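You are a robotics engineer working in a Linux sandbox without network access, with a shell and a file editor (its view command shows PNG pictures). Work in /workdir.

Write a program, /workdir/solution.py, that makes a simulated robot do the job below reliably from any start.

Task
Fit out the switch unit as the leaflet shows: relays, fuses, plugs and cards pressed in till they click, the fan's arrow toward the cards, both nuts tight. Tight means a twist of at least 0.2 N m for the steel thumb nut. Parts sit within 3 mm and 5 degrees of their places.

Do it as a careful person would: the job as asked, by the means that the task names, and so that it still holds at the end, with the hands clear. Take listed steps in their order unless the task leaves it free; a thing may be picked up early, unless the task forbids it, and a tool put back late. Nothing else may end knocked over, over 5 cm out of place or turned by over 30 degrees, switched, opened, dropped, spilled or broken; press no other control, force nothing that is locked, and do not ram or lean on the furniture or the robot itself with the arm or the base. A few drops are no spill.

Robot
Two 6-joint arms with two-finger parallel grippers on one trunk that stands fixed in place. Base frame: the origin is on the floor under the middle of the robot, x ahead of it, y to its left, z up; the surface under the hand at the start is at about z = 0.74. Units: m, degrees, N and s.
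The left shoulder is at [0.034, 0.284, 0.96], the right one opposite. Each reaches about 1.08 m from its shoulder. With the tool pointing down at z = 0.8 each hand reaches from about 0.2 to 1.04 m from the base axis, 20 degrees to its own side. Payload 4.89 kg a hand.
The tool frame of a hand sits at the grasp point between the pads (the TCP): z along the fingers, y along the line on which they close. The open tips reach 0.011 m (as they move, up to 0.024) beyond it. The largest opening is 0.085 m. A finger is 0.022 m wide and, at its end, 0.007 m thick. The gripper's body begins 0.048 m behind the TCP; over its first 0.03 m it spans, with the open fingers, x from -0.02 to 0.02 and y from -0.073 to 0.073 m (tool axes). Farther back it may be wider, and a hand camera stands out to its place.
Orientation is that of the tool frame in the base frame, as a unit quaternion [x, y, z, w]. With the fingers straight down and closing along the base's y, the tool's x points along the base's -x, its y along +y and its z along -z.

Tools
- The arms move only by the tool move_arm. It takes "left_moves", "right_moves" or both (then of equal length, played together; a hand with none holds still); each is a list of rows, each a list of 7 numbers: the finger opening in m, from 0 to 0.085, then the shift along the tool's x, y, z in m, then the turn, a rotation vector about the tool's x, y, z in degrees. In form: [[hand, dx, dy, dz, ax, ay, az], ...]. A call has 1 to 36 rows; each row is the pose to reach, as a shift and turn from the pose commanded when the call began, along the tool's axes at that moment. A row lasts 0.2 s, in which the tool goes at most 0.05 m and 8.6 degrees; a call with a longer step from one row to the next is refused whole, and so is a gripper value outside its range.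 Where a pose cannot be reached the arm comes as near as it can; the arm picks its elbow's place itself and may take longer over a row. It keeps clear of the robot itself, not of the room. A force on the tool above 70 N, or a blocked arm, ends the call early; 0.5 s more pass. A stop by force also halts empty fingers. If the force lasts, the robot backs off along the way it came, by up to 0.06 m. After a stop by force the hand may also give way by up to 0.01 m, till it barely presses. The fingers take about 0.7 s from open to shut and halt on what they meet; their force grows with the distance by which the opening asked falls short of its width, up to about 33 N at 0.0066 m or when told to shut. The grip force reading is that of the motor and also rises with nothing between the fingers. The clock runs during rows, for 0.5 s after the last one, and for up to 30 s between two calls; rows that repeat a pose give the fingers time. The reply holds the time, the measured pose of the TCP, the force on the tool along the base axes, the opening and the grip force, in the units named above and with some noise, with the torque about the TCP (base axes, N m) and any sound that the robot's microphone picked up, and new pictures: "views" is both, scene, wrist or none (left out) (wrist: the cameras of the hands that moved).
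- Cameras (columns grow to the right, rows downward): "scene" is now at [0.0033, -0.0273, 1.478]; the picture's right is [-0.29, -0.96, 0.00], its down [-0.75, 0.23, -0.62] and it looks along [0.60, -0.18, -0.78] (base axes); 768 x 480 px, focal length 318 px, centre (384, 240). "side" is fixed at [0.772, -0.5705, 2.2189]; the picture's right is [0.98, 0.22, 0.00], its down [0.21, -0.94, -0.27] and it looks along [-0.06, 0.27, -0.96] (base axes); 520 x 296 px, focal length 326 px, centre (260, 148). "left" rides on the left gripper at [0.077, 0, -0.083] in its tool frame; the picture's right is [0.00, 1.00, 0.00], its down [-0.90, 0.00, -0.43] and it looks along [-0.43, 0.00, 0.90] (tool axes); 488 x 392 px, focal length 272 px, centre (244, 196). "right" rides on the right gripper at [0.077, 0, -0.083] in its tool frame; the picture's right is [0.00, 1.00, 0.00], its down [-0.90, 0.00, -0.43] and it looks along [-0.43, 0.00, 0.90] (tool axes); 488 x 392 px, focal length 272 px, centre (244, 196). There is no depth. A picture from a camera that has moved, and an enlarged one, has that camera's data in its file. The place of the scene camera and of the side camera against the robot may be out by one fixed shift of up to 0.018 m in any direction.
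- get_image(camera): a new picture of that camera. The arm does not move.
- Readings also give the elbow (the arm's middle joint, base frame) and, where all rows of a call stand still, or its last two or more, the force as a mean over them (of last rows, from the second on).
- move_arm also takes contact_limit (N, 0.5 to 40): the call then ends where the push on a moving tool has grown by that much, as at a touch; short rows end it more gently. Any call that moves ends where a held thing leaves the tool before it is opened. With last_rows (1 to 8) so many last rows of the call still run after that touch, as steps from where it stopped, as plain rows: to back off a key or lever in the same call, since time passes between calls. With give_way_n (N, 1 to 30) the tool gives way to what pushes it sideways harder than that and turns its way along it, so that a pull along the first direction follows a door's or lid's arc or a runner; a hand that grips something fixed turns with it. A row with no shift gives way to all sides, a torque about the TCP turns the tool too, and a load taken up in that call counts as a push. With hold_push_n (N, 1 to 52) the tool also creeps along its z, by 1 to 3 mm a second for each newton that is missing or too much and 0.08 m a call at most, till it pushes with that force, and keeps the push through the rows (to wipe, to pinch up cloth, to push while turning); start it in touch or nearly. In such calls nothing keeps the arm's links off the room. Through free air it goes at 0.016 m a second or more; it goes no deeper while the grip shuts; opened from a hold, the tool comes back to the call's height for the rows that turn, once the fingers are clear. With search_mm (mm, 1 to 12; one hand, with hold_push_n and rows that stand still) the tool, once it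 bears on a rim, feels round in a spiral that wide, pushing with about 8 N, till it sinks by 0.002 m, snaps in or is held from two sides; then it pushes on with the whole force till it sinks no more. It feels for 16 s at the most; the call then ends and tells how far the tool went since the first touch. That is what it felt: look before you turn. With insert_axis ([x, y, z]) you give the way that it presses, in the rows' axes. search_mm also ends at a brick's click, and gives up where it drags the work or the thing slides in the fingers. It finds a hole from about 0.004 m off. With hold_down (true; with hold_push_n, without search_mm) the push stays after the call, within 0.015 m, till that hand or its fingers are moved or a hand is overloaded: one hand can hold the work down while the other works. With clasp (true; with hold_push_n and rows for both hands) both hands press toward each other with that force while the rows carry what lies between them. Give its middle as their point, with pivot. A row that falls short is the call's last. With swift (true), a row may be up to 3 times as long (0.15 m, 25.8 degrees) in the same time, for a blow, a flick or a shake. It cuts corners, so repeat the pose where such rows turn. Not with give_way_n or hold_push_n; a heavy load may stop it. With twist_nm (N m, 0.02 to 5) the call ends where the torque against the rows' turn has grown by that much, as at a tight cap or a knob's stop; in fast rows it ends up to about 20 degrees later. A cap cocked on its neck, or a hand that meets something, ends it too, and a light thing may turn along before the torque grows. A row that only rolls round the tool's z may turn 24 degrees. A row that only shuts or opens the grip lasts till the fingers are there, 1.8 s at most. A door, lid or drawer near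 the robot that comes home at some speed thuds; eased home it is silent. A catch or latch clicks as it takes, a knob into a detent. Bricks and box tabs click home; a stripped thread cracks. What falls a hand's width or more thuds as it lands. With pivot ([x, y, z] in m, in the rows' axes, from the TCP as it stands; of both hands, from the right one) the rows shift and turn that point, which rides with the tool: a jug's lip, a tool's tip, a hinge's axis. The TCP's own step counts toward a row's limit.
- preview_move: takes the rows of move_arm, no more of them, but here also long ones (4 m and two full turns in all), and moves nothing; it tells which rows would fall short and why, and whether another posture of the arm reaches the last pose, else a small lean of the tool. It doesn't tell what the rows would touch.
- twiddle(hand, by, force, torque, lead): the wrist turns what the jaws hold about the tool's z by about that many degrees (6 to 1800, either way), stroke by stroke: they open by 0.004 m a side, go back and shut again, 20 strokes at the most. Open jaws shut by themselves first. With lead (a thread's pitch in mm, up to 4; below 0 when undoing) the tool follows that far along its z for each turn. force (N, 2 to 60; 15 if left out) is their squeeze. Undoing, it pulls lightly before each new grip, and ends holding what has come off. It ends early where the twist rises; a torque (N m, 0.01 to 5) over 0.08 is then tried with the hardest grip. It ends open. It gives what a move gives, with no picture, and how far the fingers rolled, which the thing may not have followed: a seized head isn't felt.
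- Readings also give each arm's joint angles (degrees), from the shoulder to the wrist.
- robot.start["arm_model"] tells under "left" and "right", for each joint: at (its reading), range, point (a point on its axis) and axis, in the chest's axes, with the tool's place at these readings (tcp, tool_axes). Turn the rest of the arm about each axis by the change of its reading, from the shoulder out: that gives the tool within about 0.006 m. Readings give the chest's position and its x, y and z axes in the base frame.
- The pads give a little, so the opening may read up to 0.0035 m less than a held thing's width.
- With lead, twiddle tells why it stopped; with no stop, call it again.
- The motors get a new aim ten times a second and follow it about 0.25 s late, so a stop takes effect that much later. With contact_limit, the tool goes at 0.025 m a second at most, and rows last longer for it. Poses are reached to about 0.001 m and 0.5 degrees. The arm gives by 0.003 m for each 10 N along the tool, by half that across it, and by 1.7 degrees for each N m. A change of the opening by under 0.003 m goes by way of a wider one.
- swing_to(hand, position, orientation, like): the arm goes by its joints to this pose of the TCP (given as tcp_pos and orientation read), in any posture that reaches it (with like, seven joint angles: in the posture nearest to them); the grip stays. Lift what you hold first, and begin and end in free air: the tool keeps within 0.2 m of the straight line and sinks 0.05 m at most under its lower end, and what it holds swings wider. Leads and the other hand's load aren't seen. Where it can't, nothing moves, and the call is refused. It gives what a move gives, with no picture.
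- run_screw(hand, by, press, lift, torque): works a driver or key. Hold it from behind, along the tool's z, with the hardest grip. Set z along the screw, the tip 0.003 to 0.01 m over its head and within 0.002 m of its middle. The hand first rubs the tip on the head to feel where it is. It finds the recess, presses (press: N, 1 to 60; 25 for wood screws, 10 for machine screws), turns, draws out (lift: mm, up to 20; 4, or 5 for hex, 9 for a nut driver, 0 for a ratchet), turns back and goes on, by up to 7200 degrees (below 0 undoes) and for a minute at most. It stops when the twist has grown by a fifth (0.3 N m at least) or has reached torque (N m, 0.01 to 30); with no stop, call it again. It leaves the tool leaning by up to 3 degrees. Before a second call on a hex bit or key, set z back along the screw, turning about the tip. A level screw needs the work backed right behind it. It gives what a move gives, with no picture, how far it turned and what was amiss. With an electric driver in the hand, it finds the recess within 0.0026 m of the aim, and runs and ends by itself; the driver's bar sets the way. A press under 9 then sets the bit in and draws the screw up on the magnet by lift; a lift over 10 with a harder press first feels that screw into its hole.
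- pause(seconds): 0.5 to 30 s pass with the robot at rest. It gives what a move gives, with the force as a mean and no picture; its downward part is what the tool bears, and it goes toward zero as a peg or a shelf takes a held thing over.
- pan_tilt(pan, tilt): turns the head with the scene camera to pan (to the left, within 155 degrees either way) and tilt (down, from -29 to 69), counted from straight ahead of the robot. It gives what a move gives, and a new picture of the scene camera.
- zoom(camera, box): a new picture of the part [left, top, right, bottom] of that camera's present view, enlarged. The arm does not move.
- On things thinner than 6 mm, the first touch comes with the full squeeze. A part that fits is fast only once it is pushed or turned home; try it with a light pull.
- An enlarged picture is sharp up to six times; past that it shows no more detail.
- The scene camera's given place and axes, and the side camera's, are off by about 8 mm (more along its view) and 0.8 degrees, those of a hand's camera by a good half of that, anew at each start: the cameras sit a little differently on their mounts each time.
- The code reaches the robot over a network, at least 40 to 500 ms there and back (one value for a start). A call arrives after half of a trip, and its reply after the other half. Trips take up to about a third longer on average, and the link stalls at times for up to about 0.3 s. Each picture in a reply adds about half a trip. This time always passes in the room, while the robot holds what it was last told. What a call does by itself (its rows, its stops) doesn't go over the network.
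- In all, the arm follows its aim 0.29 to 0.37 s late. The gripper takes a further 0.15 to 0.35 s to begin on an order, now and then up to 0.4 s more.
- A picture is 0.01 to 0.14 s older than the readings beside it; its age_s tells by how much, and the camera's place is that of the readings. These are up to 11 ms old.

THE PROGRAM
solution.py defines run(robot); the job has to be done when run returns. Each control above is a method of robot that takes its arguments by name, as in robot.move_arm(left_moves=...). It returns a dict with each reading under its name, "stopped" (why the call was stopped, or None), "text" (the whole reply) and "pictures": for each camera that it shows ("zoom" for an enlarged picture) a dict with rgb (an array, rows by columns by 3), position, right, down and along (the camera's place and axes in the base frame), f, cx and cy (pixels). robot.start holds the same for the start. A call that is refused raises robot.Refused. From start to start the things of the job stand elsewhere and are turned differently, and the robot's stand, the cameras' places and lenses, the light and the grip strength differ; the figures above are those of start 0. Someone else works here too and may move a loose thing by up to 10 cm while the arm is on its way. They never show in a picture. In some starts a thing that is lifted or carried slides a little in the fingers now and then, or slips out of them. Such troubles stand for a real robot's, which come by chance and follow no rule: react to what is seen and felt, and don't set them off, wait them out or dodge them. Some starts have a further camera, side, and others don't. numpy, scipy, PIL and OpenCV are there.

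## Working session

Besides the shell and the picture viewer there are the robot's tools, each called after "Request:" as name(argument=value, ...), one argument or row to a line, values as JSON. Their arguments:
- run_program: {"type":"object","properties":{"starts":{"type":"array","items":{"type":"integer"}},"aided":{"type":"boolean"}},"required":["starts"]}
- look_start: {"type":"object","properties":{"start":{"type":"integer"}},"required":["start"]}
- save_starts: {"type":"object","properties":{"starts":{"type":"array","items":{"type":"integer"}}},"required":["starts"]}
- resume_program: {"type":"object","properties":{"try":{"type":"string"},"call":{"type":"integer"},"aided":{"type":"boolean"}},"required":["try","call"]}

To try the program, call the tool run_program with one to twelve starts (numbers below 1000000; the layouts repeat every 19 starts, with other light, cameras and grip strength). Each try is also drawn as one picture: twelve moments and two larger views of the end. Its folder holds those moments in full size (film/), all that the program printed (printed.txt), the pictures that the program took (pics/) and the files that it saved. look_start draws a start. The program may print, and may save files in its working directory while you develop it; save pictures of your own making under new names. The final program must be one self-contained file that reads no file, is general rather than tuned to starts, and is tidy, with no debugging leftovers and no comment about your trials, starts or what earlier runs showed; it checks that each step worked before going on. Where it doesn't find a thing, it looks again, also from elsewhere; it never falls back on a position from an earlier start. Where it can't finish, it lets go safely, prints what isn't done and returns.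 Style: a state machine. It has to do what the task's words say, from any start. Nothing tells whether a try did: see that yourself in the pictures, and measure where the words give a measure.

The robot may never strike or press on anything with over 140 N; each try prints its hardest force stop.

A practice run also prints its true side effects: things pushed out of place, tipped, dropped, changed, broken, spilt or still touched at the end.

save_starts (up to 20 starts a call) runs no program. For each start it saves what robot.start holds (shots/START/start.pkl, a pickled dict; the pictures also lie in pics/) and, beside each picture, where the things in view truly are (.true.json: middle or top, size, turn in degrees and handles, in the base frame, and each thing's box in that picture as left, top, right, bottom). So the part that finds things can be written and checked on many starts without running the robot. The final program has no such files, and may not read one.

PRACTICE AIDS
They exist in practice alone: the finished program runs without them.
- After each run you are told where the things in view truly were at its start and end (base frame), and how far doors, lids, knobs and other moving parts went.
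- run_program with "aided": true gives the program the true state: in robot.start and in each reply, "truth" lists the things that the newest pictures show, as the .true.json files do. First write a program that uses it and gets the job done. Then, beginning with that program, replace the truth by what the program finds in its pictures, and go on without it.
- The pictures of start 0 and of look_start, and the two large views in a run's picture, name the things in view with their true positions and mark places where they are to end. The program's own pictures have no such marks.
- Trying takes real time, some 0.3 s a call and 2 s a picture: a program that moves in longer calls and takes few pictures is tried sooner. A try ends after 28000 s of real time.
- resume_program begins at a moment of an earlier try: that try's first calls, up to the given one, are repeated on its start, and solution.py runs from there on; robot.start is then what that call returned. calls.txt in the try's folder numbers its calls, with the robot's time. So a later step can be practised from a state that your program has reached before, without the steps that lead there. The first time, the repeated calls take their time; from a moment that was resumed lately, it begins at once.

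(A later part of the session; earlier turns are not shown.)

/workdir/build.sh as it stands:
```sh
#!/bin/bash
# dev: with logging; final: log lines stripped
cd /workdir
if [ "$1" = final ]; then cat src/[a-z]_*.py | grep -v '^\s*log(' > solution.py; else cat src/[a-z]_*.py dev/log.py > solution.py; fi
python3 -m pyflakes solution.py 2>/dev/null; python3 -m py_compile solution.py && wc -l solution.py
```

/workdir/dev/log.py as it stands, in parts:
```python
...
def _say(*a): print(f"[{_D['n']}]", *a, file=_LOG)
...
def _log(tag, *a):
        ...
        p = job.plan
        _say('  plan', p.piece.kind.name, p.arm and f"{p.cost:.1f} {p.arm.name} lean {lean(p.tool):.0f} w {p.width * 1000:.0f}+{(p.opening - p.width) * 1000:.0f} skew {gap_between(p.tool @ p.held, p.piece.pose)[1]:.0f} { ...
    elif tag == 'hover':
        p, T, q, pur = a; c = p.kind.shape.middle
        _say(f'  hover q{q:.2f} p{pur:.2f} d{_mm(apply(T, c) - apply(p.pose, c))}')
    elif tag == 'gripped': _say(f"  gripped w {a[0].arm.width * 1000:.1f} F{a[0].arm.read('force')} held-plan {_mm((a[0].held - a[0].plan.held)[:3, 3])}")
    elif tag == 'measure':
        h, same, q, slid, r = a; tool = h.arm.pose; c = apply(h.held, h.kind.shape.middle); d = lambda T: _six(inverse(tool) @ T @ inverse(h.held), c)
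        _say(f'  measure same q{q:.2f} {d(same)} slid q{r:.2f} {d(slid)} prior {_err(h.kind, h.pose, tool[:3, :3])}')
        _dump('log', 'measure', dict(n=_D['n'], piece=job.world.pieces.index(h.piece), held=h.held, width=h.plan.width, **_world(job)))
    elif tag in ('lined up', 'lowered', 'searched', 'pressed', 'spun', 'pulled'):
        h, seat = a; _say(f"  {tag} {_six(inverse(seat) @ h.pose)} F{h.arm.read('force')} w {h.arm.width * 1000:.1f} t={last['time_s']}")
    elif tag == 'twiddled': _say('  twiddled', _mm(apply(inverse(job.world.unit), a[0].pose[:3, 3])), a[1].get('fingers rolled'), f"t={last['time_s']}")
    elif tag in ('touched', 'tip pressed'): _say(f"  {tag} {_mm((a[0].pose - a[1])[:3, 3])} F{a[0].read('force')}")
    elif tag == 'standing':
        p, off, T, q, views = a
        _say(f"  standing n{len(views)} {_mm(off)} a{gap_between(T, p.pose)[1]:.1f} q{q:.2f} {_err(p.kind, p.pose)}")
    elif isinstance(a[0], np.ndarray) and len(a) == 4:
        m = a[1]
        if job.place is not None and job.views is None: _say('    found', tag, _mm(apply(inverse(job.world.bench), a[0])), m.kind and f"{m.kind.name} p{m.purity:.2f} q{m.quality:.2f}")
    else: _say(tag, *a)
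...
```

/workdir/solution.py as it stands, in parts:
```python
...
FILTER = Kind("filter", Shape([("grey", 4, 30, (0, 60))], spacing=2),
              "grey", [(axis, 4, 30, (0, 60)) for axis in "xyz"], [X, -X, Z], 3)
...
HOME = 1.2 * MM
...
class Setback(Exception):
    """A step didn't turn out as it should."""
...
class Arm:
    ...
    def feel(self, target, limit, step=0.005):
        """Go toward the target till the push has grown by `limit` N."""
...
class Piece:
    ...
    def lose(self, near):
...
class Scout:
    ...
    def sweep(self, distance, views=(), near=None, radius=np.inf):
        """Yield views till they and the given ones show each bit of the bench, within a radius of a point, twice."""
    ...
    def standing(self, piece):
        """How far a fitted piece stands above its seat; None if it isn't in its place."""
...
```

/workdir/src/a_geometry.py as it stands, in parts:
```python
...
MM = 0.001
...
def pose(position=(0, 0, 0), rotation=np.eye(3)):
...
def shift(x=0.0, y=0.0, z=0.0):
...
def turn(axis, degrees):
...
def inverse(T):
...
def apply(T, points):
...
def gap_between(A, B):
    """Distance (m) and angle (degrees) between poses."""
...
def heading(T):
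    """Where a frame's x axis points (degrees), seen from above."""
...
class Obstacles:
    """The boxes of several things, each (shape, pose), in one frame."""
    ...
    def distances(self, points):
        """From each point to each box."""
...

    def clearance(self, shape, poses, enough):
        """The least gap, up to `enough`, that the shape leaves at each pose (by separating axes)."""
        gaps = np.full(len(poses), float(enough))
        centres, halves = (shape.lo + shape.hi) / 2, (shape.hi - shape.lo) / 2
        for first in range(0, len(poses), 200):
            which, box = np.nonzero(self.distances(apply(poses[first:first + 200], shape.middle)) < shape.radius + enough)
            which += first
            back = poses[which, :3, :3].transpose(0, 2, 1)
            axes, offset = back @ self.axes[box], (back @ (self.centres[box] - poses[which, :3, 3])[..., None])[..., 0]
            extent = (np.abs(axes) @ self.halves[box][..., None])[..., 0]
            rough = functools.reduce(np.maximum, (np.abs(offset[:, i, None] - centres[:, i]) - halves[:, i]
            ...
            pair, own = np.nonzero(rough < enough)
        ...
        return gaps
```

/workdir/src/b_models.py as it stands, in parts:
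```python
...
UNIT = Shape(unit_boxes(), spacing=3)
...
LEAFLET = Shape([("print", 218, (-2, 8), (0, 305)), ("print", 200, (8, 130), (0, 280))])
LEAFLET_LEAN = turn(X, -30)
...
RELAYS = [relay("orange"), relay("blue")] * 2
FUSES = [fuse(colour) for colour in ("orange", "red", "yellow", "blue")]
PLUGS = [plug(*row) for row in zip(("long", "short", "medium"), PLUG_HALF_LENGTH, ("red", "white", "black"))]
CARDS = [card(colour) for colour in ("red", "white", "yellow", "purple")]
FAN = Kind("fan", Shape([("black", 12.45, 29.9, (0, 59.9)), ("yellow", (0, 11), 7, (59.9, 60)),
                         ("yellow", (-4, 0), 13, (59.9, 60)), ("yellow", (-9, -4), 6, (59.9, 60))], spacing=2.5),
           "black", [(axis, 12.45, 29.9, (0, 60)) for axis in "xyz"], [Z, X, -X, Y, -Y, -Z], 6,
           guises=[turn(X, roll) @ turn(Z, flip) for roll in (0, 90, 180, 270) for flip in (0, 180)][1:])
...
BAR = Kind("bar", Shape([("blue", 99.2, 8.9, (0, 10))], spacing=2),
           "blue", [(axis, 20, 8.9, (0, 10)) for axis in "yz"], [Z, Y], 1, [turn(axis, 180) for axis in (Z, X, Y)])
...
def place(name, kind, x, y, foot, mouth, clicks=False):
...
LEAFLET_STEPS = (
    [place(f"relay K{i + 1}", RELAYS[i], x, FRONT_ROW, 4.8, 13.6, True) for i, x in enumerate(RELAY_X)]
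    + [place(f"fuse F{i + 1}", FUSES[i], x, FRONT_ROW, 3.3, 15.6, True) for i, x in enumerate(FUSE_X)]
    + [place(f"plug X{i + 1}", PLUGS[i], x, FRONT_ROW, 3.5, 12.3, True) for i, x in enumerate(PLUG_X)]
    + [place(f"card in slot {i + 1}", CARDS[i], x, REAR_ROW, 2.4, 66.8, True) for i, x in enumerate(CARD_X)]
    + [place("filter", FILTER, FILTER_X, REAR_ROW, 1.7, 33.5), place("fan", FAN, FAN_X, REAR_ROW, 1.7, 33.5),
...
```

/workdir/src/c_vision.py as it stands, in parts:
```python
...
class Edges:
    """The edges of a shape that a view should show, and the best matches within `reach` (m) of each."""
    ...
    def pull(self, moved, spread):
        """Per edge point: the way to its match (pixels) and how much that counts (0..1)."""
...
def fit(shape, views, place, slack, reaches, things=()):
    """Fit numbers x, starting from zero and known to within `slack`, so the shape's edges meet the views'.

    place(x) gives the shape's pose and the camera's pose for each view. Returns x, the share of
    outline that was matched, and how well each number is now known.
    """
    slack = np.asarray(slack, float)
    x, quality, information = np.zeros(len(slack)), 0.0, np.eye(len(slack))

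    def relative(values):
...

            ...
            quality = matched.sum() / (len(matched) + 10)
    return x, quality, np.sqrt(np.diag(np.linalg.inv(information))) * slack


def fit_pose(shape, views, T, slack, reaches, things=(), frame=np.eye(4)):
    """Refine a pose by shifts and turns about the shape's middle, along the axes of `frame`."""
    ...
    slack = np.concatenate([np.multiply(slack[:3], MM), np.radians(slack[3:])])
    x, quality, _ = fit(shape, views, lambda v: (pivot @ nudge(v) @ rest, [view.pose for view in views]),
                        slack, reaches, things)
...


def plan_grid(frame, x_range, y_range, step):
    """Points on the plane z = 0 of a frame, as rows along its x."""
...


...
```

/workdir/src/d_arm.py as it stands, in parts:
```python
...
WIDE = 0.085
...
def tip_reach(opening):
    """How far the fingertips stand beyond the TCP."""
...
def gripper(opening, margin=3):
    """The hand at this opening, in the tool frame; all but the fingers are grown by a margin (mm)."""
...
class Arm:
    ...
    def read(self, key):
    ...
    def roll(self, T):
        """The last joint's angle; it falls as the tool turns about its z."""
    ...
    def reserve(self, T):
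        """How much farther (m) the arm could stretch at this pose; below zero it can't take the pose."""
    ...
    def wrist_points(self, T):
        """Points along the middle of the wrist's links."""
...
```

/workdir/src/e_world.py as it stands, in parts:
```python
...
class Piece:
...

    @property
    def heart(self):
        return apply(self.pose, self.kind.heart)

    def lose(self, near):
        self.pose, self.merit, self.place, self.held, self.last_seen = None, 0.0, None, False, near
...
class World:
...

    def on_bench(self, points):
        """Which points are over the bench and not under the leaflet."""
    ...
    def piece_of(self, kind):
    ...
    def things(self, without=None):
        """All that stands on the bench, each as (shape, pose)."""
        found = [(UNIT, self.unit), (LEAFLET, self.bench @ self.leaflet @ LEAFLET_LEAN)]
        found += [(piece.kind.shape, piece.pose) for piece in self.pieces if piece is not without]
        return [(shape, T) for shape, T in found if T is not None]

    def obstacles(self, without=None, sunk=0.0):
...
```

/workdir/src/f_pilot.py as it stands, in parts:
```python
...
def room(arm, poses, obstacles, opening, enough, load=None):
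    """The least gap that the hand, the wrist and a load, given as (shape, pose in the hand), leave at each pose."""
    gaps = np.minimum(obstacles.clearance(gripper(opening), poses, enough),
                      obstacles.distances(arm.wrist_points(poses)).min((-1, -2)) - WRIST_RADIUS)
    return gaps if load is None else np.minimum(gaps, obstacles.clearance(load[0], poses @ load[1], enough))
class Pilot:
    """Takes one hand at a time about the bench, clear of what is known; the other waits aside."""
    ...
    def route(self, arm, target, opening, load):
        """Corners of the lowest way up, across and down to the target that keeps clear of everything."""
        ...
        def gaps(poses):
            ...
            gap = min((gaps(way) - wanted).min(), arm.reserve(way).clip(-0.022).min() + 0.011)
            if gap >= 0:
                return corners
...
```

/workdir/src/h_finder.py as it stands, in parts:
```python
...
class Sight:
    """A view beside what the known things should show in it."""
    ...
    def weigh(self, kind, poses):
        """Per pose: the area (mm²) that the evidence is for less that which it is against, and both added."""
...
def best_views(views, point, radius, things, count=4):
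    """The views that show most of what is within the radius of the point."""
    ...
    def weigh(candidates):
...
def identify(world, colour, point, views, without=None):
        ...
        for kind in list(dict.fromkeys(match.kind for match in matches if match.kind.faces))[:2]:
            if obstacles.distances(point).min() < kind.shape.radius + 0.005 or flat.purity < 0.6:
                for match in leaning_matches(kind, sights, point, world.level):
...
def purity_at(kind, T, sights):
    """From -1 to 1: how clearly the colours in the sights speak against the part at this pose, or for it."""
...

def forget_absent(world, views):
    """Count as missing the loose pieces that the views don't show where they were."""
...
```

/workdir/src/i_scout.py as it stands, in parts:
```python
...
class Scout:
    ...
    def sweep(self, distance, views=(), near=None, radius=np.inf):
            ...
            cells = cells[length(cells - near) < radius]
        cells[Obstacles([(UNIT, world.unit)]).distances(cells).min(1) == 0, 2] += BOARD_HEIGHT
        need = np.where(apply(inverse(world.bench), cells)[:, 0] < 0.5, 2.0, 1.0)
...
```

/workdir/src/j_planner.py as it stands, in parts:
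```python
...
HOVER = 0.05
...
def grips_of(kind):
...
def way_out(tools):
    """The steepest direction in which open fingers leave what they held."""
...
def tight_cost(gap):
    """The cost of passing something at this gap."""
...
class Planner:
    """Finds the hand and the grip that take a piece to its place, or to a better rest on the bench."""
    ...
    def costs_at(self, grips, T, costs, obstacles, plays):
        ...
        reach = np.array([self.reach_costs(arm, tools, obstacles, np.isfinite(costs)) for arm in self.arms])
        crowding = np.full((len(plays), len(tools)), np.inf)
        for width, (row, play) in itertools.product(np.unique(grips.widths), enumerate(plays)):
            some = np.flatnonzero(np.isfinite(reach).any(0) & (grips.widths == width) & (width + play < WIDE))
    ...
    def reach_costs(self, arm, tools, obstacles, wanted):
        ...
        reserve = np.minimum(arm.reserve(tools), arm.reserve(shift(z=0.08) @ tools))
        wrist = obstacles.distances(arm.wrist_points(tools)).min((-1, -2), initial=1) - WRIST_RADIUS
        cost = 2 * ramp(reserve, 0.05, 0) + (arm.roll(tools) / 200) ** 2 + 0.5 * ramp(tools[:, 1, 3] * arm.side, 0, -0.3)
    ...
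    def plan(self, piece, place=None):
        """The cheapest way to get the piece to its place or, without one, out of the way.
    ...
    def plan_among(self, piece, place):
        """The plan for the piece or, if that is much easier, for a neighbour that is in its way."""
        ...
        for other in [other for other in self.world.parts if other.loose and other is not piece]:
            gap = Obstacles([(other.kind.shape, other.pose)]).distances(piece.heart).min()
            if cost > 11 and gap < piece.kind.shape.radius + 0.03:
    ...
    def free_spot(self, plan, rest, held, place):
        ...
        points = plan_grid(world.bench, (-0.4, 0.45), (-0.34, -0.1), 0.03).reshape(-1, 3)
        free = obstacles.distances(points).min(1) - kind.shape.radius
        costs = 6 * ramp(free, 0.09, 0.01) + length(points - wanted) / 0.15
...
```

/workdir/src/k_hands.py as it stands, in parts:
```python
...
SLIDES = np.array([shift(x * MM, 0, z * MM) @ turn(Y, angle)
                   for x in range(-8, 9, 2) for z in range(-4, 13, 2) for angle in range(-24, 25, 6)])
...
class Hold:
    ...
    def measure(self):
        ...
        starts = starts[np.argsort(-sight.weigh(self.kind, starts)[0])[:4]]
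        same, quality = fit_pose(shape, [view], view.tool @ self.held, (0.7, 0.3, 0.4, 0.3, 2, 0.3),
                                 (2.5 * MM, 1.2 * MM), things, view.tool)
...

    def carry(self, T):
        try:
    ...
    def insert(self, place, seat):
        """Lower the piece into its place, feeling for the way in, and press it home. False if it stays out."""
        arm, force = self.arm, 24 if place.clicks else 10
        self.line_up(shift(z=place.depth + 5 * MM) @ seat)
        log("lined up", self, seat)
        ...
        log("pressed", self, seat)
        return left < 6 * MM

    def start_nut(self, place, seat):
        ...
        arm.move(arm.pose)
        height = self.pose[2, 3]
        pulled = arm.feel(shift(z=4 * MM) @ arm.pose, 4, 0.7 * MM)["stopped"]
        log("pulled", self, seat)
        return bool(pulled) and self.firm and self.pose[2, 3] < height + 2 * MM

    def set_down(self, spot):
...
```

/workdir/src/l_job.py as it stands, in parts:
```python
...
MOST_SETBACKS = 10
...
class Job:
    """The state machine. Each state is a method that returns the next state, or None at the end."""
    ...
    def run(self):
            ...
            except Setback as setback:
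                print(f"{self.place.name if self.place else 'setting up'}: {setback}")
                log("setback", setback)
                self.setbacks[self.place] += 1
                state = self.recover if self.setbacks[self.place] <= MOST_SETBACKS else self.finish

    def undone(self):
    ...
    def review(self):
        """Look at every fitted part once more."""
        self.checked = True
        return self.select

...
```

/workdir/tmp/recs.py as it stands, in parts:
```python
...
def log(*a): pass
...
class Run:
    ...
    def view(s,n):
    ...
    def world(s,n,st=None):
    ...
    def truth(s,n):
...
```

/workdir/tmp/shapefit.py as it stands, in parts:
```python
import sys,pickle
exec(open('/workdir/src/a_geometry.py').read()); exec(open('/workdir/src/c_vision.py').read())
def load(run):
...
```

View /workdir/tmp/a.png

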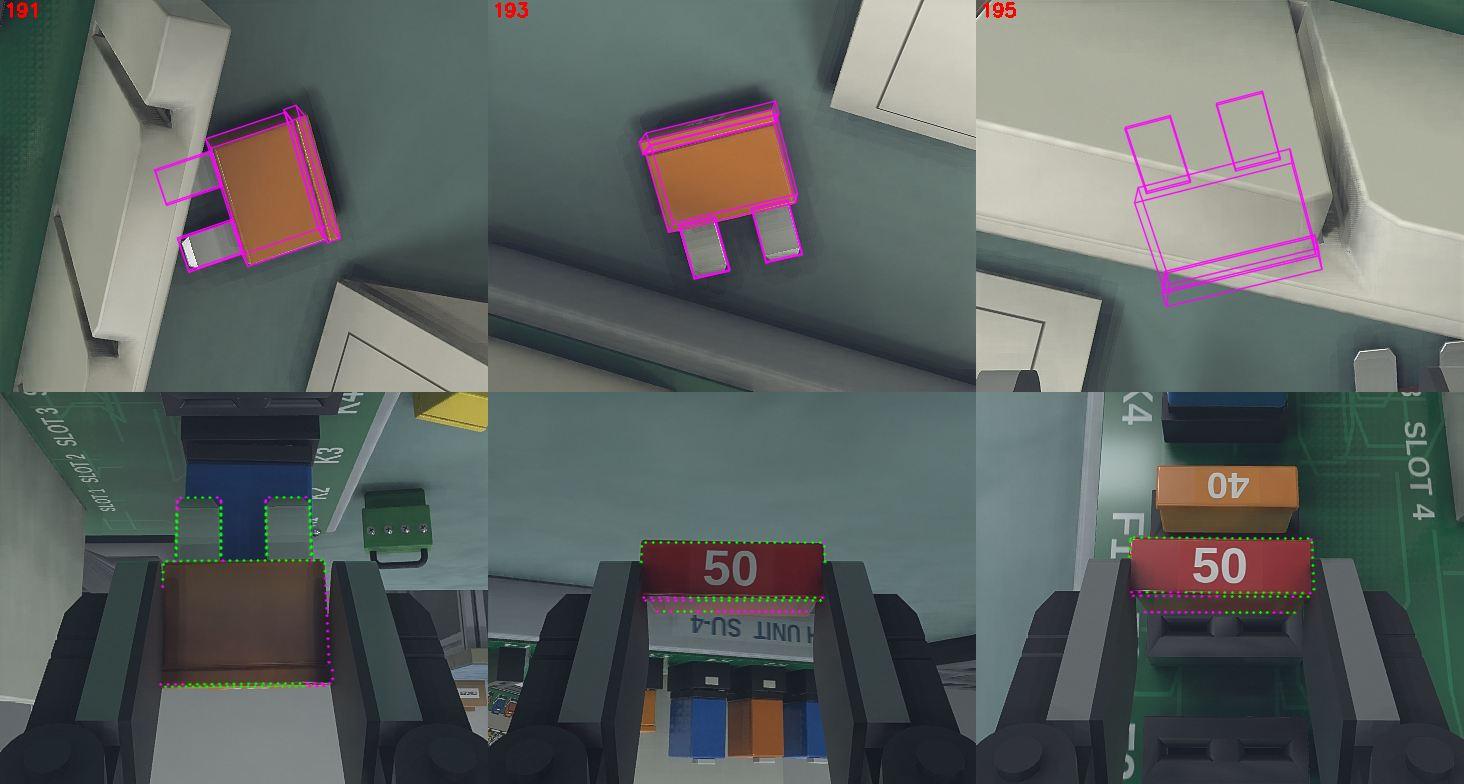

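```bash
cd /workdir && cat > tmp/w2.py <<'EOF'
exec(open('/workdir/tmp/recs.py').read())
R=Run('013_start17')
for n in (193,195):
    print(n,[(t['name'],t['centre']) for t in R.truth(n) if 'fuse' in t['name']])
print(R.calls[194][2]['text'][:600])
import resource,tracemalloc
R=Run('013_start11'); n=299
rig=R.rig(n); W=R.world(n); P=Pilot(rig,W); P.active=rig.left; PL=Planner(P)
m=lambda s:print(s,resource.getrusage(0).ru_maxrss//1000)
m('before'); tracemalloc.start()
for k in (RELAYS[0],FUSES[0],PLUGS[0],CARDS[0],FAN,BAR):
    tracemalloc.reset_peak(); g=grips_of(k); print(k.name,len(g.poses),tracemalloc.get_traced_memory()[1]//10**6)
piece=W.piece_of(PLUGS[0]); tracemalloc.reset_peak(); plan=PL.plan_among(piece,LEAFLET_STEPS[8]); print('plan',tracemalloc.get_traced_memory()[1]//10**6)
arm=plan.arm; tgt=pose(way_out(plan.tool)*HOVER)@plan.tool
print(arm.name,arm.pose.round(3),tgt.round(3),arm.reserve(arm.pose),arm.reserve(tgt),arm.roll(arm.pose),arm.roll(tgt))
print([room(arm,np.array([arm.pose,tgt]),W.obstacles(),o,0.02) for o in (WIDE,plan.opening)])
EOF
export OMP_NUM_THREADS=1 OPENBLAS_NUM_THREADS=1; python3 tmp/w2.py
```

```text
193 [('orange blade fuse', [0.876, 0.089, 0.744]), ('red blade fuse', [0.737, 0.452, 0.744]), ('yellow blade fuse', [0.574, 0.116, 0.744]), ('blue blade fuse', [0.617, 0.199, 0.744])]
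195 [('orange blade fuse', [0.912, 0.14, 0.744]), ('red blade fuse', [0.737, 0.452, 0.744]), ('yellow blade fuse', [0.574, 0.116, 0.744]), ('blue blade fuse', [0.617, 0.199, 0.744])]
time_s: 381.5
left_tcp_pos: [0.8829, 0.0932, 0.818]
left_orientation: [-0.13, 0.991, -0.001, 0.02]
left_force: [-0.1, -0.6, 0.4]
left_wrist_torque: [0.02, -0.01, -0.03]
left_grip_width: 0.049
left_grasp_force: 0.0
left_joint angles: [13.1, 64.7, 0.0, 37.9, 104.7, 90.7, 28.1]
left_elbow: [0.434, 0.3242, 1.1401]
right_tcp_pos: [0.3578, -0.6198, 1.1177]
right_orientation: [0.466, 0.885, 0.002, 0.001]
right_force: [0.0, 0.1, 0.7]
right_wrist_torque: [0.01, -0.01, 0.02]
right_grip_width: 0.0854
right_grasp_force: 0.2
right_joint angles: [-56.0, -22.1, 0.0, 111.2, 89.2, 89.7, -0.4]
right_elbow: [-0.
before 139
orange relay 12812 9
orange fuse 10256 8
long plug 7864 9
red card 1682 11
fan 7788 14
bar 5036 12
plan 134
left [[ 0.926  0.189  0.327  0.862]
 [ 0.3   -0.896 -0.329  0.227]
 [ 0.231  0.403 -0.886  0.923]
 [ 0.     0.     0.     1.   ]] [[-0.6   -0.783 -0.161  0.882]
 [-0.757  0.622 -0.203  0.16 ]
 [ 0.259 -0.    -0.966  0.831]
 [ 0.     0.     0.     1.   ]] 0.16325613329223265 0.018210545245559095 -163.1557405311147 55.69122383590421
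[array([0.02      , 0.00445274]), array([0.02     , 0.0050542])]
```

```bash
cd /workdir && cat > tmp/w3.py <<'EOF'
exec(open('/workdir/tmp/recs.py').read())
src=open('/workdir/src/f_pilot.py').read().replace("            if gap >= 0:","            g=gaps(way)-wanted; i=g.min(0).argmin(); print(round(height,2),g.min(1).round(4),i,len(way),way[i,:3,3].round(3),arm.roll(way[i]).round(),arm.reserve(way).min().round(3))\n            if gap >= 0:")
exec(src)
R=Run('013_start11'); n=299
rig=R.rig(n); W=R.world(n); P=Pilot(rig,W); P.active=rig.left; PL=Planner(P)
piece=W.piece_of(PLUGS[0]); plan=PL.plan_among(piece,LEAFLET_STEPS[8])
arm=plan.arm; tgt=pose(way_out(plan.tool)*HOVER)@plan.tool
print(W.leaflet[:3,3],heading(W.leaflet),apply(inverse(W.bench),tgt[:3,3]))
P.route(arm,tgt,WIDE,None)
EOF
export OMP_NUM_THREADS=1 OPENBLAS_NUM_THREADS=1; python3 tmp/w3.py 2>&1 | tail -22
```

```text
[0.09666288 0.14777428 0.        ] -0.7600000000000003 [-0.16122838  0.22738449  0.09107061]
0.83 [-0.0365 -0.001 ] 33 38 [0.88  0.167 0.84 ] 33.0 0.018
0.86 [-0.0336 -0.001 ] 34 41 [0.881 0.166 0.866] 38.0 0.013
0.89 [-0.028 -0.001] 34 43 [0.881 0.166 0.893] 38.0 0.007
0.92 [-0.0173  0.0015] 39 45 [0.876 0.162 0.895] 56.0 0.009
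0.95 [-0.0159  0.0015] 43 49 [0.872 0.164 0.897] 56.0 0.011
0.98 [-0.017   0.0015] 48 53 [0.872 0.164 0.885] 56.0 0.011
1.01 [-0.0179  0.0015] 52 57 [0.871 0.164 0.886] 56.0 0.009
1.04 [-0.018   0.0015] 56 61 [0.87  0.164 0.887] 56.0 0.007
1.07 [-0.0176  0.0015] 60 65 [0.867 0.165 0.887] 56.0 0.012
1.1 [-0.0173  0.0015] 64 69 [0.866 0.165 0.888] 56.0 0.007
1.13 [-0.0176  0.0015] 69 74 [0.865 0.166 0.885] 56.0 0.009
1.16 [-0.0169  0.0015] 73 78 [0.863 0.166 0.886] 56.0 0.009
1.19 [-0.0171  0.0015] 77 82 [0.862 0.167 0.886] 56.0 0.008
1.22 [-0.0171  0.0015] 82 87 [0.861 0.167 0.885] 56.0 0.005
Traceback (most recent call last):
  File "/workdir/tmp/w3.py", line 9, in <module>
    P.route(arm,tgt,WIDE,None)
    ~~~~~~~^^^^^^^^^^^^^^^^^^^
  File "<string>", line 65, in route
Setback: no free way for the hand
```

```bash
cd /workdir && python3 - <<'EOF'
import re
def sub(f,a,b,n=1):
    s=open(f).read(); assert s.count(a)>=1,(f,a); open(f,'w').write(s.replace(a,b) if n==0 else s.replace(a,b,n))
# chunked nearest
sub('src/a_geometry.py','''    def clearance(self, shape''','''    def nearest(self, points):
        """From each point to the nearest box."""
        batches = np.array_split(np.reshape(points, (-1, 3)), np.size(points) // 6000 + 1)
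        return np.concatenate([self.distances(batch).min(1) for batch in batches]).reshape(np.shape(points)[:-1])

    def clearance(self, shape''')
sub('src/f_pilot.py','obstacles.distances(arm.wrist_points(poses)).min((-1, -2))','obstacles.nearest(arm.wrist_points(poses)).min(-1)')
sub('src/j_planner.py','obstacles.distances(arm.wrist_points(tools)).min((-1, -2), initial=1)','obstacles.nearest(arm.wrist_points(tools)).min(-1)')
sub('src/j_planner.py','.distances(piece.heart).min()','.nearest(piece.heart)')
sub('src/j_planner.py','obstacles.distances(points).min(1)','obstacles.nearest(points)')
sub('src/i_scout.py','.distances(cells).min(1)','.nearest(cells)')
sub('src/h_finder.py','obstacles.distances(point).min()','obstacles.nearest(point)')
# the way up past the leaflet
sub('src/j_planner.py','''        crowding = np.full((len(plays), len(tools)), np.inf)
''','''        crowding, leaflet = np.full((len(plays), len(tools)), np.inf), Obstacles([self.world.stand])
        for height in (0.06, 0.11, 0.16):
            some = np.flatnonzero(np.isfinite(reach).any(0))
            reach[:, some] += tight_cost(leaflet.clearance(gripper(WIDE), shift(z=height) @ tools[some], 0.012) / 2)
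''')
sub('src/e_world.py','''    def on_bench(self''','''    @property
    def stand(self):
        return LEAFLET, self.bench @ self.leaflet @ LEAFLET_LEAN

    def on_bench(self''')
sub('src/e_world.py','''        found = [(UNIT, self.unit), (LEAFLET, self.bench @ self.leaflet @ LEAFLET_LEAN)]
        found += [(piece.kind.shape, piece.pose) for piece in self.pieces if piece is not without]
        return [(shape, T) for shape, T in found if T is not None]''','''        known = [piece for piece in self.pieces if piece is not without and piece.pose is not None]
        return [(UNIT, self.unit), self.stand] + [(piece.kind.shape, piece.pose) for piece in known]''')
# setbacks by name
sub('src/l_job.py','''                print(f"{self.place.name if self.place else 'setting up'}: {setback}")
                log("setback", setback)
                self.setbacks[self.place] += 1
                state = self.recover if self.setbacks[self.place] <= MOST_SETBACKS else self.finish
''','''                print(f"{self.step}: {setback}")
                log("setback", setback)
                self.setbacks[self.step] += 1
                state = self.recover if self.setbacks[self.step] <= MOST_SETBACKS else self.finish

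    @property
    def step(self):
        return self.place.name if self.place else "setting up"
''')
sub('src/l_job.py','self.setbacks[self.place] +=','self.setbacks[self.step] +=')
# fit: absolute support
sub('src/c_vision.py','''    place(x) gives the shape's pose and the camera's pose for each view. Returns x, the share of
    outline that was matched, and how well each number is now known.
    """
    slack = np.asarray(slack, float)
    x, quality, information = np.zeros(len(slack)), 0.0, np.eye(len(slack))
''','''    place(x) gives the shape's pose and the camera's pose for each view. Returns x and the share of
    the outline that was matched.
    """
    slack = np.asarray(slack, float)
    x, quality = np.zeros(len(slack)), 0.0
''')
sub('src/c_vision.py','    return x, quality, np.sqrt(np.diag(np.linalg.inv(information))) * slack\n','    return x, quality\n')
sub('src/c_vision.py','x, quality, _ = fit(','x, quality = fit(')
sub('src/g_calibration.py','x, quality, _ = fit(','x, quality = fit(')
sub('src/c_vision.py','''def plan_grid(''','''def support(shape, view, T, things):
    """How many of the shape's edge points at this pose lie on edges in the view, less a little for those that don't."""
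    edges = Edges(view, shape, T, MM, things)
    return (edges.pull(np.zeros(len(edges.index)), 0.3 * MM)[1] - 0.15).sum() if len(edges.index) else 0.0


def plan_grid(''')
EOF
cat > tmp/w4.py <<'EOF'
exec(open('/workdir/tmp/recs.py').read())
for run in sys.argv[1:]:
  R=Run(run)
  for e in R.logs:
    if e[1]!='measure': continue
    st=e[2]; view=R.view(st['n']); W=R.world(0,st); kind=W.pieces[st['piece']].kind; shape=kind.shape; held=st['held']
    things, sight = W.things(), Sight(view, W); out=[]
    for d in (np.eye(4),shift(3*MM),shift(z=4*MM),turn(Y,10)):
        pads = shift(z=tip_reach(st['width']) - 0.008)
        h=pads@d@inverse(pads)@held
        starts = view.tool @ pads @ SLIDES @ inverse(pads) @ h
        starts = starts[np.argsort(-sight.weigh(kind, starts)[0])[:4]]
        same, quality = fit_pose(shape, [view], view.tool @ h, (0.7, 0.3, 0.4, 0.3, 2, 0.3),(2.5 * MM, 1.2 * MM), things, view.tool)
        c=[fit_pose(shape, [view], T, (2, 0.3, 2, 0.3, 5, 0.3), (3 * MM, 1.5 * MM, MM), things, view.tool)[0] for T in [same,*starts]]
        s0=support(shape,view,same,things); ss=[support(shape,view,T,things) for T in c]; b=c[np.argmax(ss)]
        def er(T):
            g=gap_between(T,view.tool@held); return f'{g[0]*1000:4.1f}/{g[1]:2.0f}'
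        out.append(f'{s0:3.0f} {er(same)} {max(ss)/max(s0,1):.2f} {er(b)}')
    print(st['n'],kind.name[-5:],' | '.join(out))
EOF
export OMP_NUM_THREADS=1 OPENBLAS_NUM_THREADS=1; python3 tmp/w4.py 013_start11 013_start20
```

```text
68 relay 114  0.6/ 1 1.01  0.7/ 1 |  31  2.0/ 1 3.73  0.9/ 1 |  80  4.6/ 2 1.44  0.7/ 1 | 111  0.3/ 1 1.03  0.6/ 1
70 relay 113  0.1/ 0 1.02  1.1/ 1 | 112  0.2/ 0 1.02  0.3/ 0 |  98  3.6/ 1 1.17  1.1/ 1 |  79  2.3/ 6 1.45  1.2/ 1
92 relay  89  1.3/ 0 1.07  2.2/ 2 |  20  2.0/ 1 4.63  1.4/ 0 |  62  5.1/ 3 1.57  3.1/ 2 |  66  0.6/ 5 1.48  2.1/ 2
94 relay  78  0.3/ 0 1.08  2.3/ 3 |  76  0.2/ 0 1.10  2.2/ 3 |  66  3.8/ 2 1.25  1.7/ 2 |  57  1.8/ 6 1.47  2.3/ 3
116 relay  85  0.8/ 0 1.10  3.1/ 3 |  82  0.6/ 1 1.14  2.9/ 3 |  85  3.6/ 1 1.10  3.1/ 3 |  59  1.5/ 6 1.58  3.1/ 3
118 relay  76  0.3/ 0 1.11  2.9/ 3 |  75  0.3/ 1 1.08  2.1/ 3 |  63  3.8/ 1 1.39  1.9/ 2 |  55  1.9/ 6 1.43  1.2/ 2
137 relay  82  0.9/ 0 1.03  1.7/ 1 |  80  0.6/ 0 1.06  1.7/ 1 |  64  4.6/ 2 1.35  2.2/ 2 |  63  0.8/ 4 1.35  1.7/ 1
139 relay  90  0.1/ 0 1.00  0.5/ 1 |  89  0.3/ 0 1.02  0.4/ 1 |  63  4.4/ 2 1.45  0.9/ 1 |  77  1.3/ 4 1.19  0.6/ 1
159  fuse 158  0.5/ 1 1.00  1.3/ 2 | 153  0.9/ 1 1.02  1.5/ 2 | 140  4.2/ 2 1.11  0.9/ 1 | 153  2.9/ 5 1.01  2.2/ 3
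176  fuse 102  0.7/ 1 1.03  5.8/11 |  98  1.2/ 1 1.07  0.9/ 0 |  99  3.7/ 1 1.06  1.3/ 1 |  98  4.4/10 1.14  2.0/ 3
178  fuse  90  0.5/ 1 1.00  1.4/ 2 |  55  3.4/ 0 1.43  8.4/13 |  54  3.9/ 0 1.61  0.5/ 0 |  90  4.4/11 0.98 11.5/12
201  fuse  85  1.3/ 2 1.14  2.3/ 6 |  89  1.7/ 4 1.09  2.3/ 6 |  76  4.6/ 3 1.22  2.5/ 5 |  94  2.7/ 7 1.04  2.4/ 6
216  fuse  65  2.4/ 3 1.14  3.2/ 3 |  28  2.3/ 2 2.56  5.2/ 4 |  19  4.1/ 1 3.73  4.8/ 4 |  50  5.2/11 1.42  6.6/ 4
218  fuse  68  0.3/ 1 0.99  0.9/ 1 |  57  5.0/ 9 1.16  6.4/11 |  58  6.1/ 8 1.17  6.7/11 |  66  6.4/11 1.07 12.8/21
242  fuse  71  2.0/ 3 0.99  2.5/ 3 |  21  3.2/ 1 2.78 11.2/ 8 |  47  5.5/ 7 1.28  5.2/10 |  48  5.1/10 1.23 11.7/ 8
244  fuse  68  0.2/ 1 1.03  0.8/ 1 |  29  5.7/ 6 2.38  7.0/13 |  43  4.5/ 3 1.64  2.9/ 1 |  68  6.9/12 1.09  2.0/ 1
266  fuse 111  0.7/ 0 1.00  1.2/ 1 |  44  2.7/ 0 2.54  0.8/ 1 |  79  4.1/ 2 1.40  0.7/ 0 | 108  1.4/ 3 1.02  0.7/ 1
282  fuse 113  1.0/ 1 0.99  1.8/ 1 | 111  1.6/ 1 1.01  2.0/ 1 |  67  4.4/ 3 1.66  1.4/ 2 |  80  3.7/10 1.39  1.9/ 2
284  fuse  99  0.1/ 0 0.99  0.5/ 1 |  71  2.3/ 2 1.08  2.2/ 2 |  69  3.7/ 0 0.96  3.9/ 7 |  68  4.0/10 1.31  1.9/11
67 relay  98  0.3/ 1 1.02  0.5/ 1 |  94  0.3/ 1 1.05  0.9/ 1 |  81  3.5/ 0 1.21  0.8/ 1 |  70  2.5/ 7 1.41  0.6/ 1
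69 relay  98  0.2/ 0 0.98  0.6/ 1 |  94  0.2/ 1 1.05  0.5/ 0 |  77  3.6/ 0 1.26  0.7/ 1 |  63  3.0/ 8 1.55  0.6/ 1
90 relay  98  0.7/ 0 1.02  2.8/ 2 |  92  0.5/ 1 1.09  2.1/ 2 |  93  3.3/ 1 1.08  2.3/ 2 |  87  0.6/ 2 1.15  2.0/ 2
92 relay  93  0.4/ 1 1.01  1.0/ 1 |  91  0.3/ 0 1.05  1.3/ 2 |  65  4.3/ 2 1.45  1.3/ 2 |  91  0.7/ 2 1.03  1.6/ 2
114 relay  85  0.9/ 1 1.02  1.8/ 0 |  82  0.6/ 1 1.07  1.7/ 0 |  81  3.8/ 1 1.07  2.9/ 2 |  55  2.1/ 7 1.52  2.1/ 1
116 relay  76  0.3/ 1 1.05  2.5/ 3 |  76  0.4/ 1 1.06  2.1/ 3 |  55  4.5/ 2 1.46  1.6/ 3 |  57  1.9/ 6 1.39  1.3/ 2
137 relay  98  0.8/ 0 1.01  1.5/ 1 |  99  0.5/ 0 1.00  1.5/ 1 |  70  4.4/ 1 1.40  1.9/ 1 |  72  1.5/ 6 1.37  1.6/ 1
139 relay  90  0.3/ 0 1.00  0.6/ 1 |  87  0.2/ 0 1.03  0.6/ 1 |  73  3.8/ 0 1.23  1.1/ 1 |  71  1.9/ 6 1.26  0.8/ 1
161  fuse 109  0.7/ 0 0.99  0.8/ 1 | 108  1.1/ 0 1.01  0.7/ 0 |  90  4.3/ 2 1.19  1.8/ 3 | 106  4.2/10 1.05  1.8/ 2
163  fuse  87  0.3/ 1 1.03  1.0/ 1 |  43  3.6/ 1 1.49  8.7/11 |  43  3.9/ 1 2.30  3.6/11 |  98  4.4/11 1.00  4.7/11
185  fuse  81  1.7/ 1 1.05  2.1/ 1 |  26  2.2/ 1 3.22  3.6/ 0 |  33  4.1/ 1 2.32  2.9/11 |  64  5.5/13 1.22  3.7/13
201  fuse  60  1.3/ 3 1.04  2.4/ 3 |  63  4.0/ 7 1.06  9.6/ 5 |  64  5.1/ 6 1.04  4.4/ 7 |  50  5.3/ 9 1.30 11.1/ 5
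203  fuse  51  0.3/ 0 1.40 10.9/19 |  65  5.4/ 9 1.09 11.5/19 |  65  6.3/ 9 1.05 11.7/19 |  51  5.6/10 1.30  8.0/ 9
```

```bash
cd /workdir && python3 - <<'EOF'
def sub(f,a,b,n=1):
    s=open(f).read(); assert s.count(a)>=1,(f,a); open(f,'w').write(s.replace(a,b,n))
s=open('src/k_hands.py').read()
a=s.index('        same, quality = fit_pose(shape, [view], view.tool @ self.held'); b=s.index('    def carry(')
s=s[:a]+'''        same = fit_pose(shape, [view], view.tool @ self.held, (0.7, 0.3, 0.4, 0.3, 1.5, 0.3), (2.5 * MM, 1.2 * MM), things, view.tool)
        slid = [fit_pose(shape, [view], T, (2, 0.3, 2, 0.3, 5, 0.3), (3 * MM, 1.5 * MM, MM), things, view.tool)
                for T in [same[0], *starts]]

        def belief(result):
            distance, angle = gap_between(result[0] @ pose(shape.middle), same[0] @ pose(shape.middle))
            return support(shape, view, result[0], things) / (1 if result is same else 1.2 + distance / 0.05 + angle / 100)

        T, quality = max([same, *slid], key=belief)
        log("measure", self, *same, T, quality)
        if quality < 0.15:
            raise Setback(f"the {self.kind.name} can't be made out in the hand")
        self.held = inverse(view.tool) @ T

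'''+s[b:]
open('src/k_hands.py','w').write(s)
sub('src/k_hands.py','''        arm, force = self.arm, 24 if place.clicks else 10
''','''        arm, force, clicks = self.arm, 24 if place.clicks else 10, self.arm.rig.clicks
''')
sub('src/k_hands.py','''        return left < 6 * MM
''','''        if place.clicks and left < HOME and arm.rig.clicks == clicks:
            return self.is_fast()
        return left < 6 * MM

    def is_fast(self):
        """Does the piece stay down under a light pull?"""
        arm, before = self.arm, self.arm.pose
        stopped = arm.feel(shift(z=4 * MM) @ before, 4, 0.7 * MM)["stopped"]
        log("pulled", self, before @ self.held)
        return bool(stopped) and self.firm and arm.pose[2, 3] < before[2, 3] + 2 * MM
''')
sub('src/k_hands.py','''        height = self.pose[2, 3]
        pulled = arm.feel(shift(z=4 * MM) @ arm.pose, 4, 0.7 * MM)["stopped"]
        log("pulled", self, seat)
        return bool(pulled) and self.firm and self.pose[2, 3] < height + 2 * MM
''','''        return self.is_fast()
''')
sub('dev/log.py',"slid q{r:.2f} {d(slid)} prior","{'' if slid is same else f'SLID q{r:.2f} {d(slid)}'} prior")
sub('src/l_job.py','''        """Look at every fitted part once more."""
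        self.checked = True
''','''        """Look at every fitted part once more, and closely at any that seems to have left its place."""
        self.checked = True
        views = list(self.scout.sweep(0.22, near=self.world.unit[:3, 3], radius=0.19))
        for piece in self.world.parts:
            if not shown(self.world, piece, views) and self.scout.standing(piece) is None:
                print(f"{piece.place.name}: the {piece.kind.name} has left its place")
                piece.lose(piece.heart)
''')
s=open('src/h_finder.py').read()
a=s.index('def forget_absent')
s=s[:a]+'''def shown(world, piece, views):
    """False if the views speak against the piece being where it is thought to be."""
    seen = best_views(views, piece.heart, 0.5 * piece.kind.shape.radius, world.things(piece))
    purity = purity_at(piece.kind, piece.pose, [Sight(view, world, piece) for view in seen])
    log("  shown", piece.kind.name, len(seen), round(purity, 2))
    return purity > -0.1


def forget_absent(world, views):
    """Count as missing the loose pieces that the views don't show where they were."""
    for piece in [piece for piece in world.pieces if piece.loose]:
        racked = piece.kind is FILTER and piece.pose[2, 2] > 0.99
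        if world.rack.missing if racked else not shown(world, piece, views):
            piece.lose(piece.heart)
'''
open('src/h_finder.py','w').write(s)
sub('dev/log.py',"    elif isinstance(a[0], np.ndarray) and len(a) == 4:","    elif tag == '  shown':\n        if a[2] < 0.3: _say(tag, *a)\n    elif isinstance(a[0], np.ndarray) and len(a) == 4:")
EOF
cat > dev/skip.py <<'EOF'

_run2 = run
def run(robot):
    skip = _SKIP[int(abs(robot.start['left_tcp_pos'][0]) * 1e4 + abs(robot.start['right_tcp_pos'][1]) * 1e4 + .5) % len(_SKIP)]
    undone = Job.undone
    Job.undone = lambda self: [p for p in undone(self) if p.name not in [q.name for q in LEAFLET_STEPS[:skip]]]
    Job.review = Job.finish
    _say('skip', skip)
    _run2(robot)
EOF
./build.sh && echo "_SKIP=[8,11,15]" >> solution.py && cat dev/skip.py >> solution.py && export OMP_NUM_THREADS=1 OPENBLAS_NUM_THREADS=1 && python3 tmp/w2.py 2>&1 | grep -A12 before | head -14; python3 tmp/w3.py | tail -4
```

```text
2151 solution.py
before 139
orange relay 12812 9
orange fuse 10256 8
long plug 7864 9
red card 1682 11
fan 7788 14
bar 5036 12
plan 27
left [[ 0.926  0.189  0.327  0.862]
 [ 0.3   -0.896 -0.329  0.227]
 [ 0.231  0.403 -0.886  0.923]
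 [ 0.     0.     0.     1.   ]] [[-0.678  0.622  0.392  0.865]
 [ 0.538  0.783 -0.311  0.167]
[0.09666288 0.14777428 0.        ] -0.7600000000000003 [-0.16755109  0.20952256  0.09119861]
0.83 [0.0015 0.0015] 21 22 [0.865 0.167 0.831] -31.0 0.164
```

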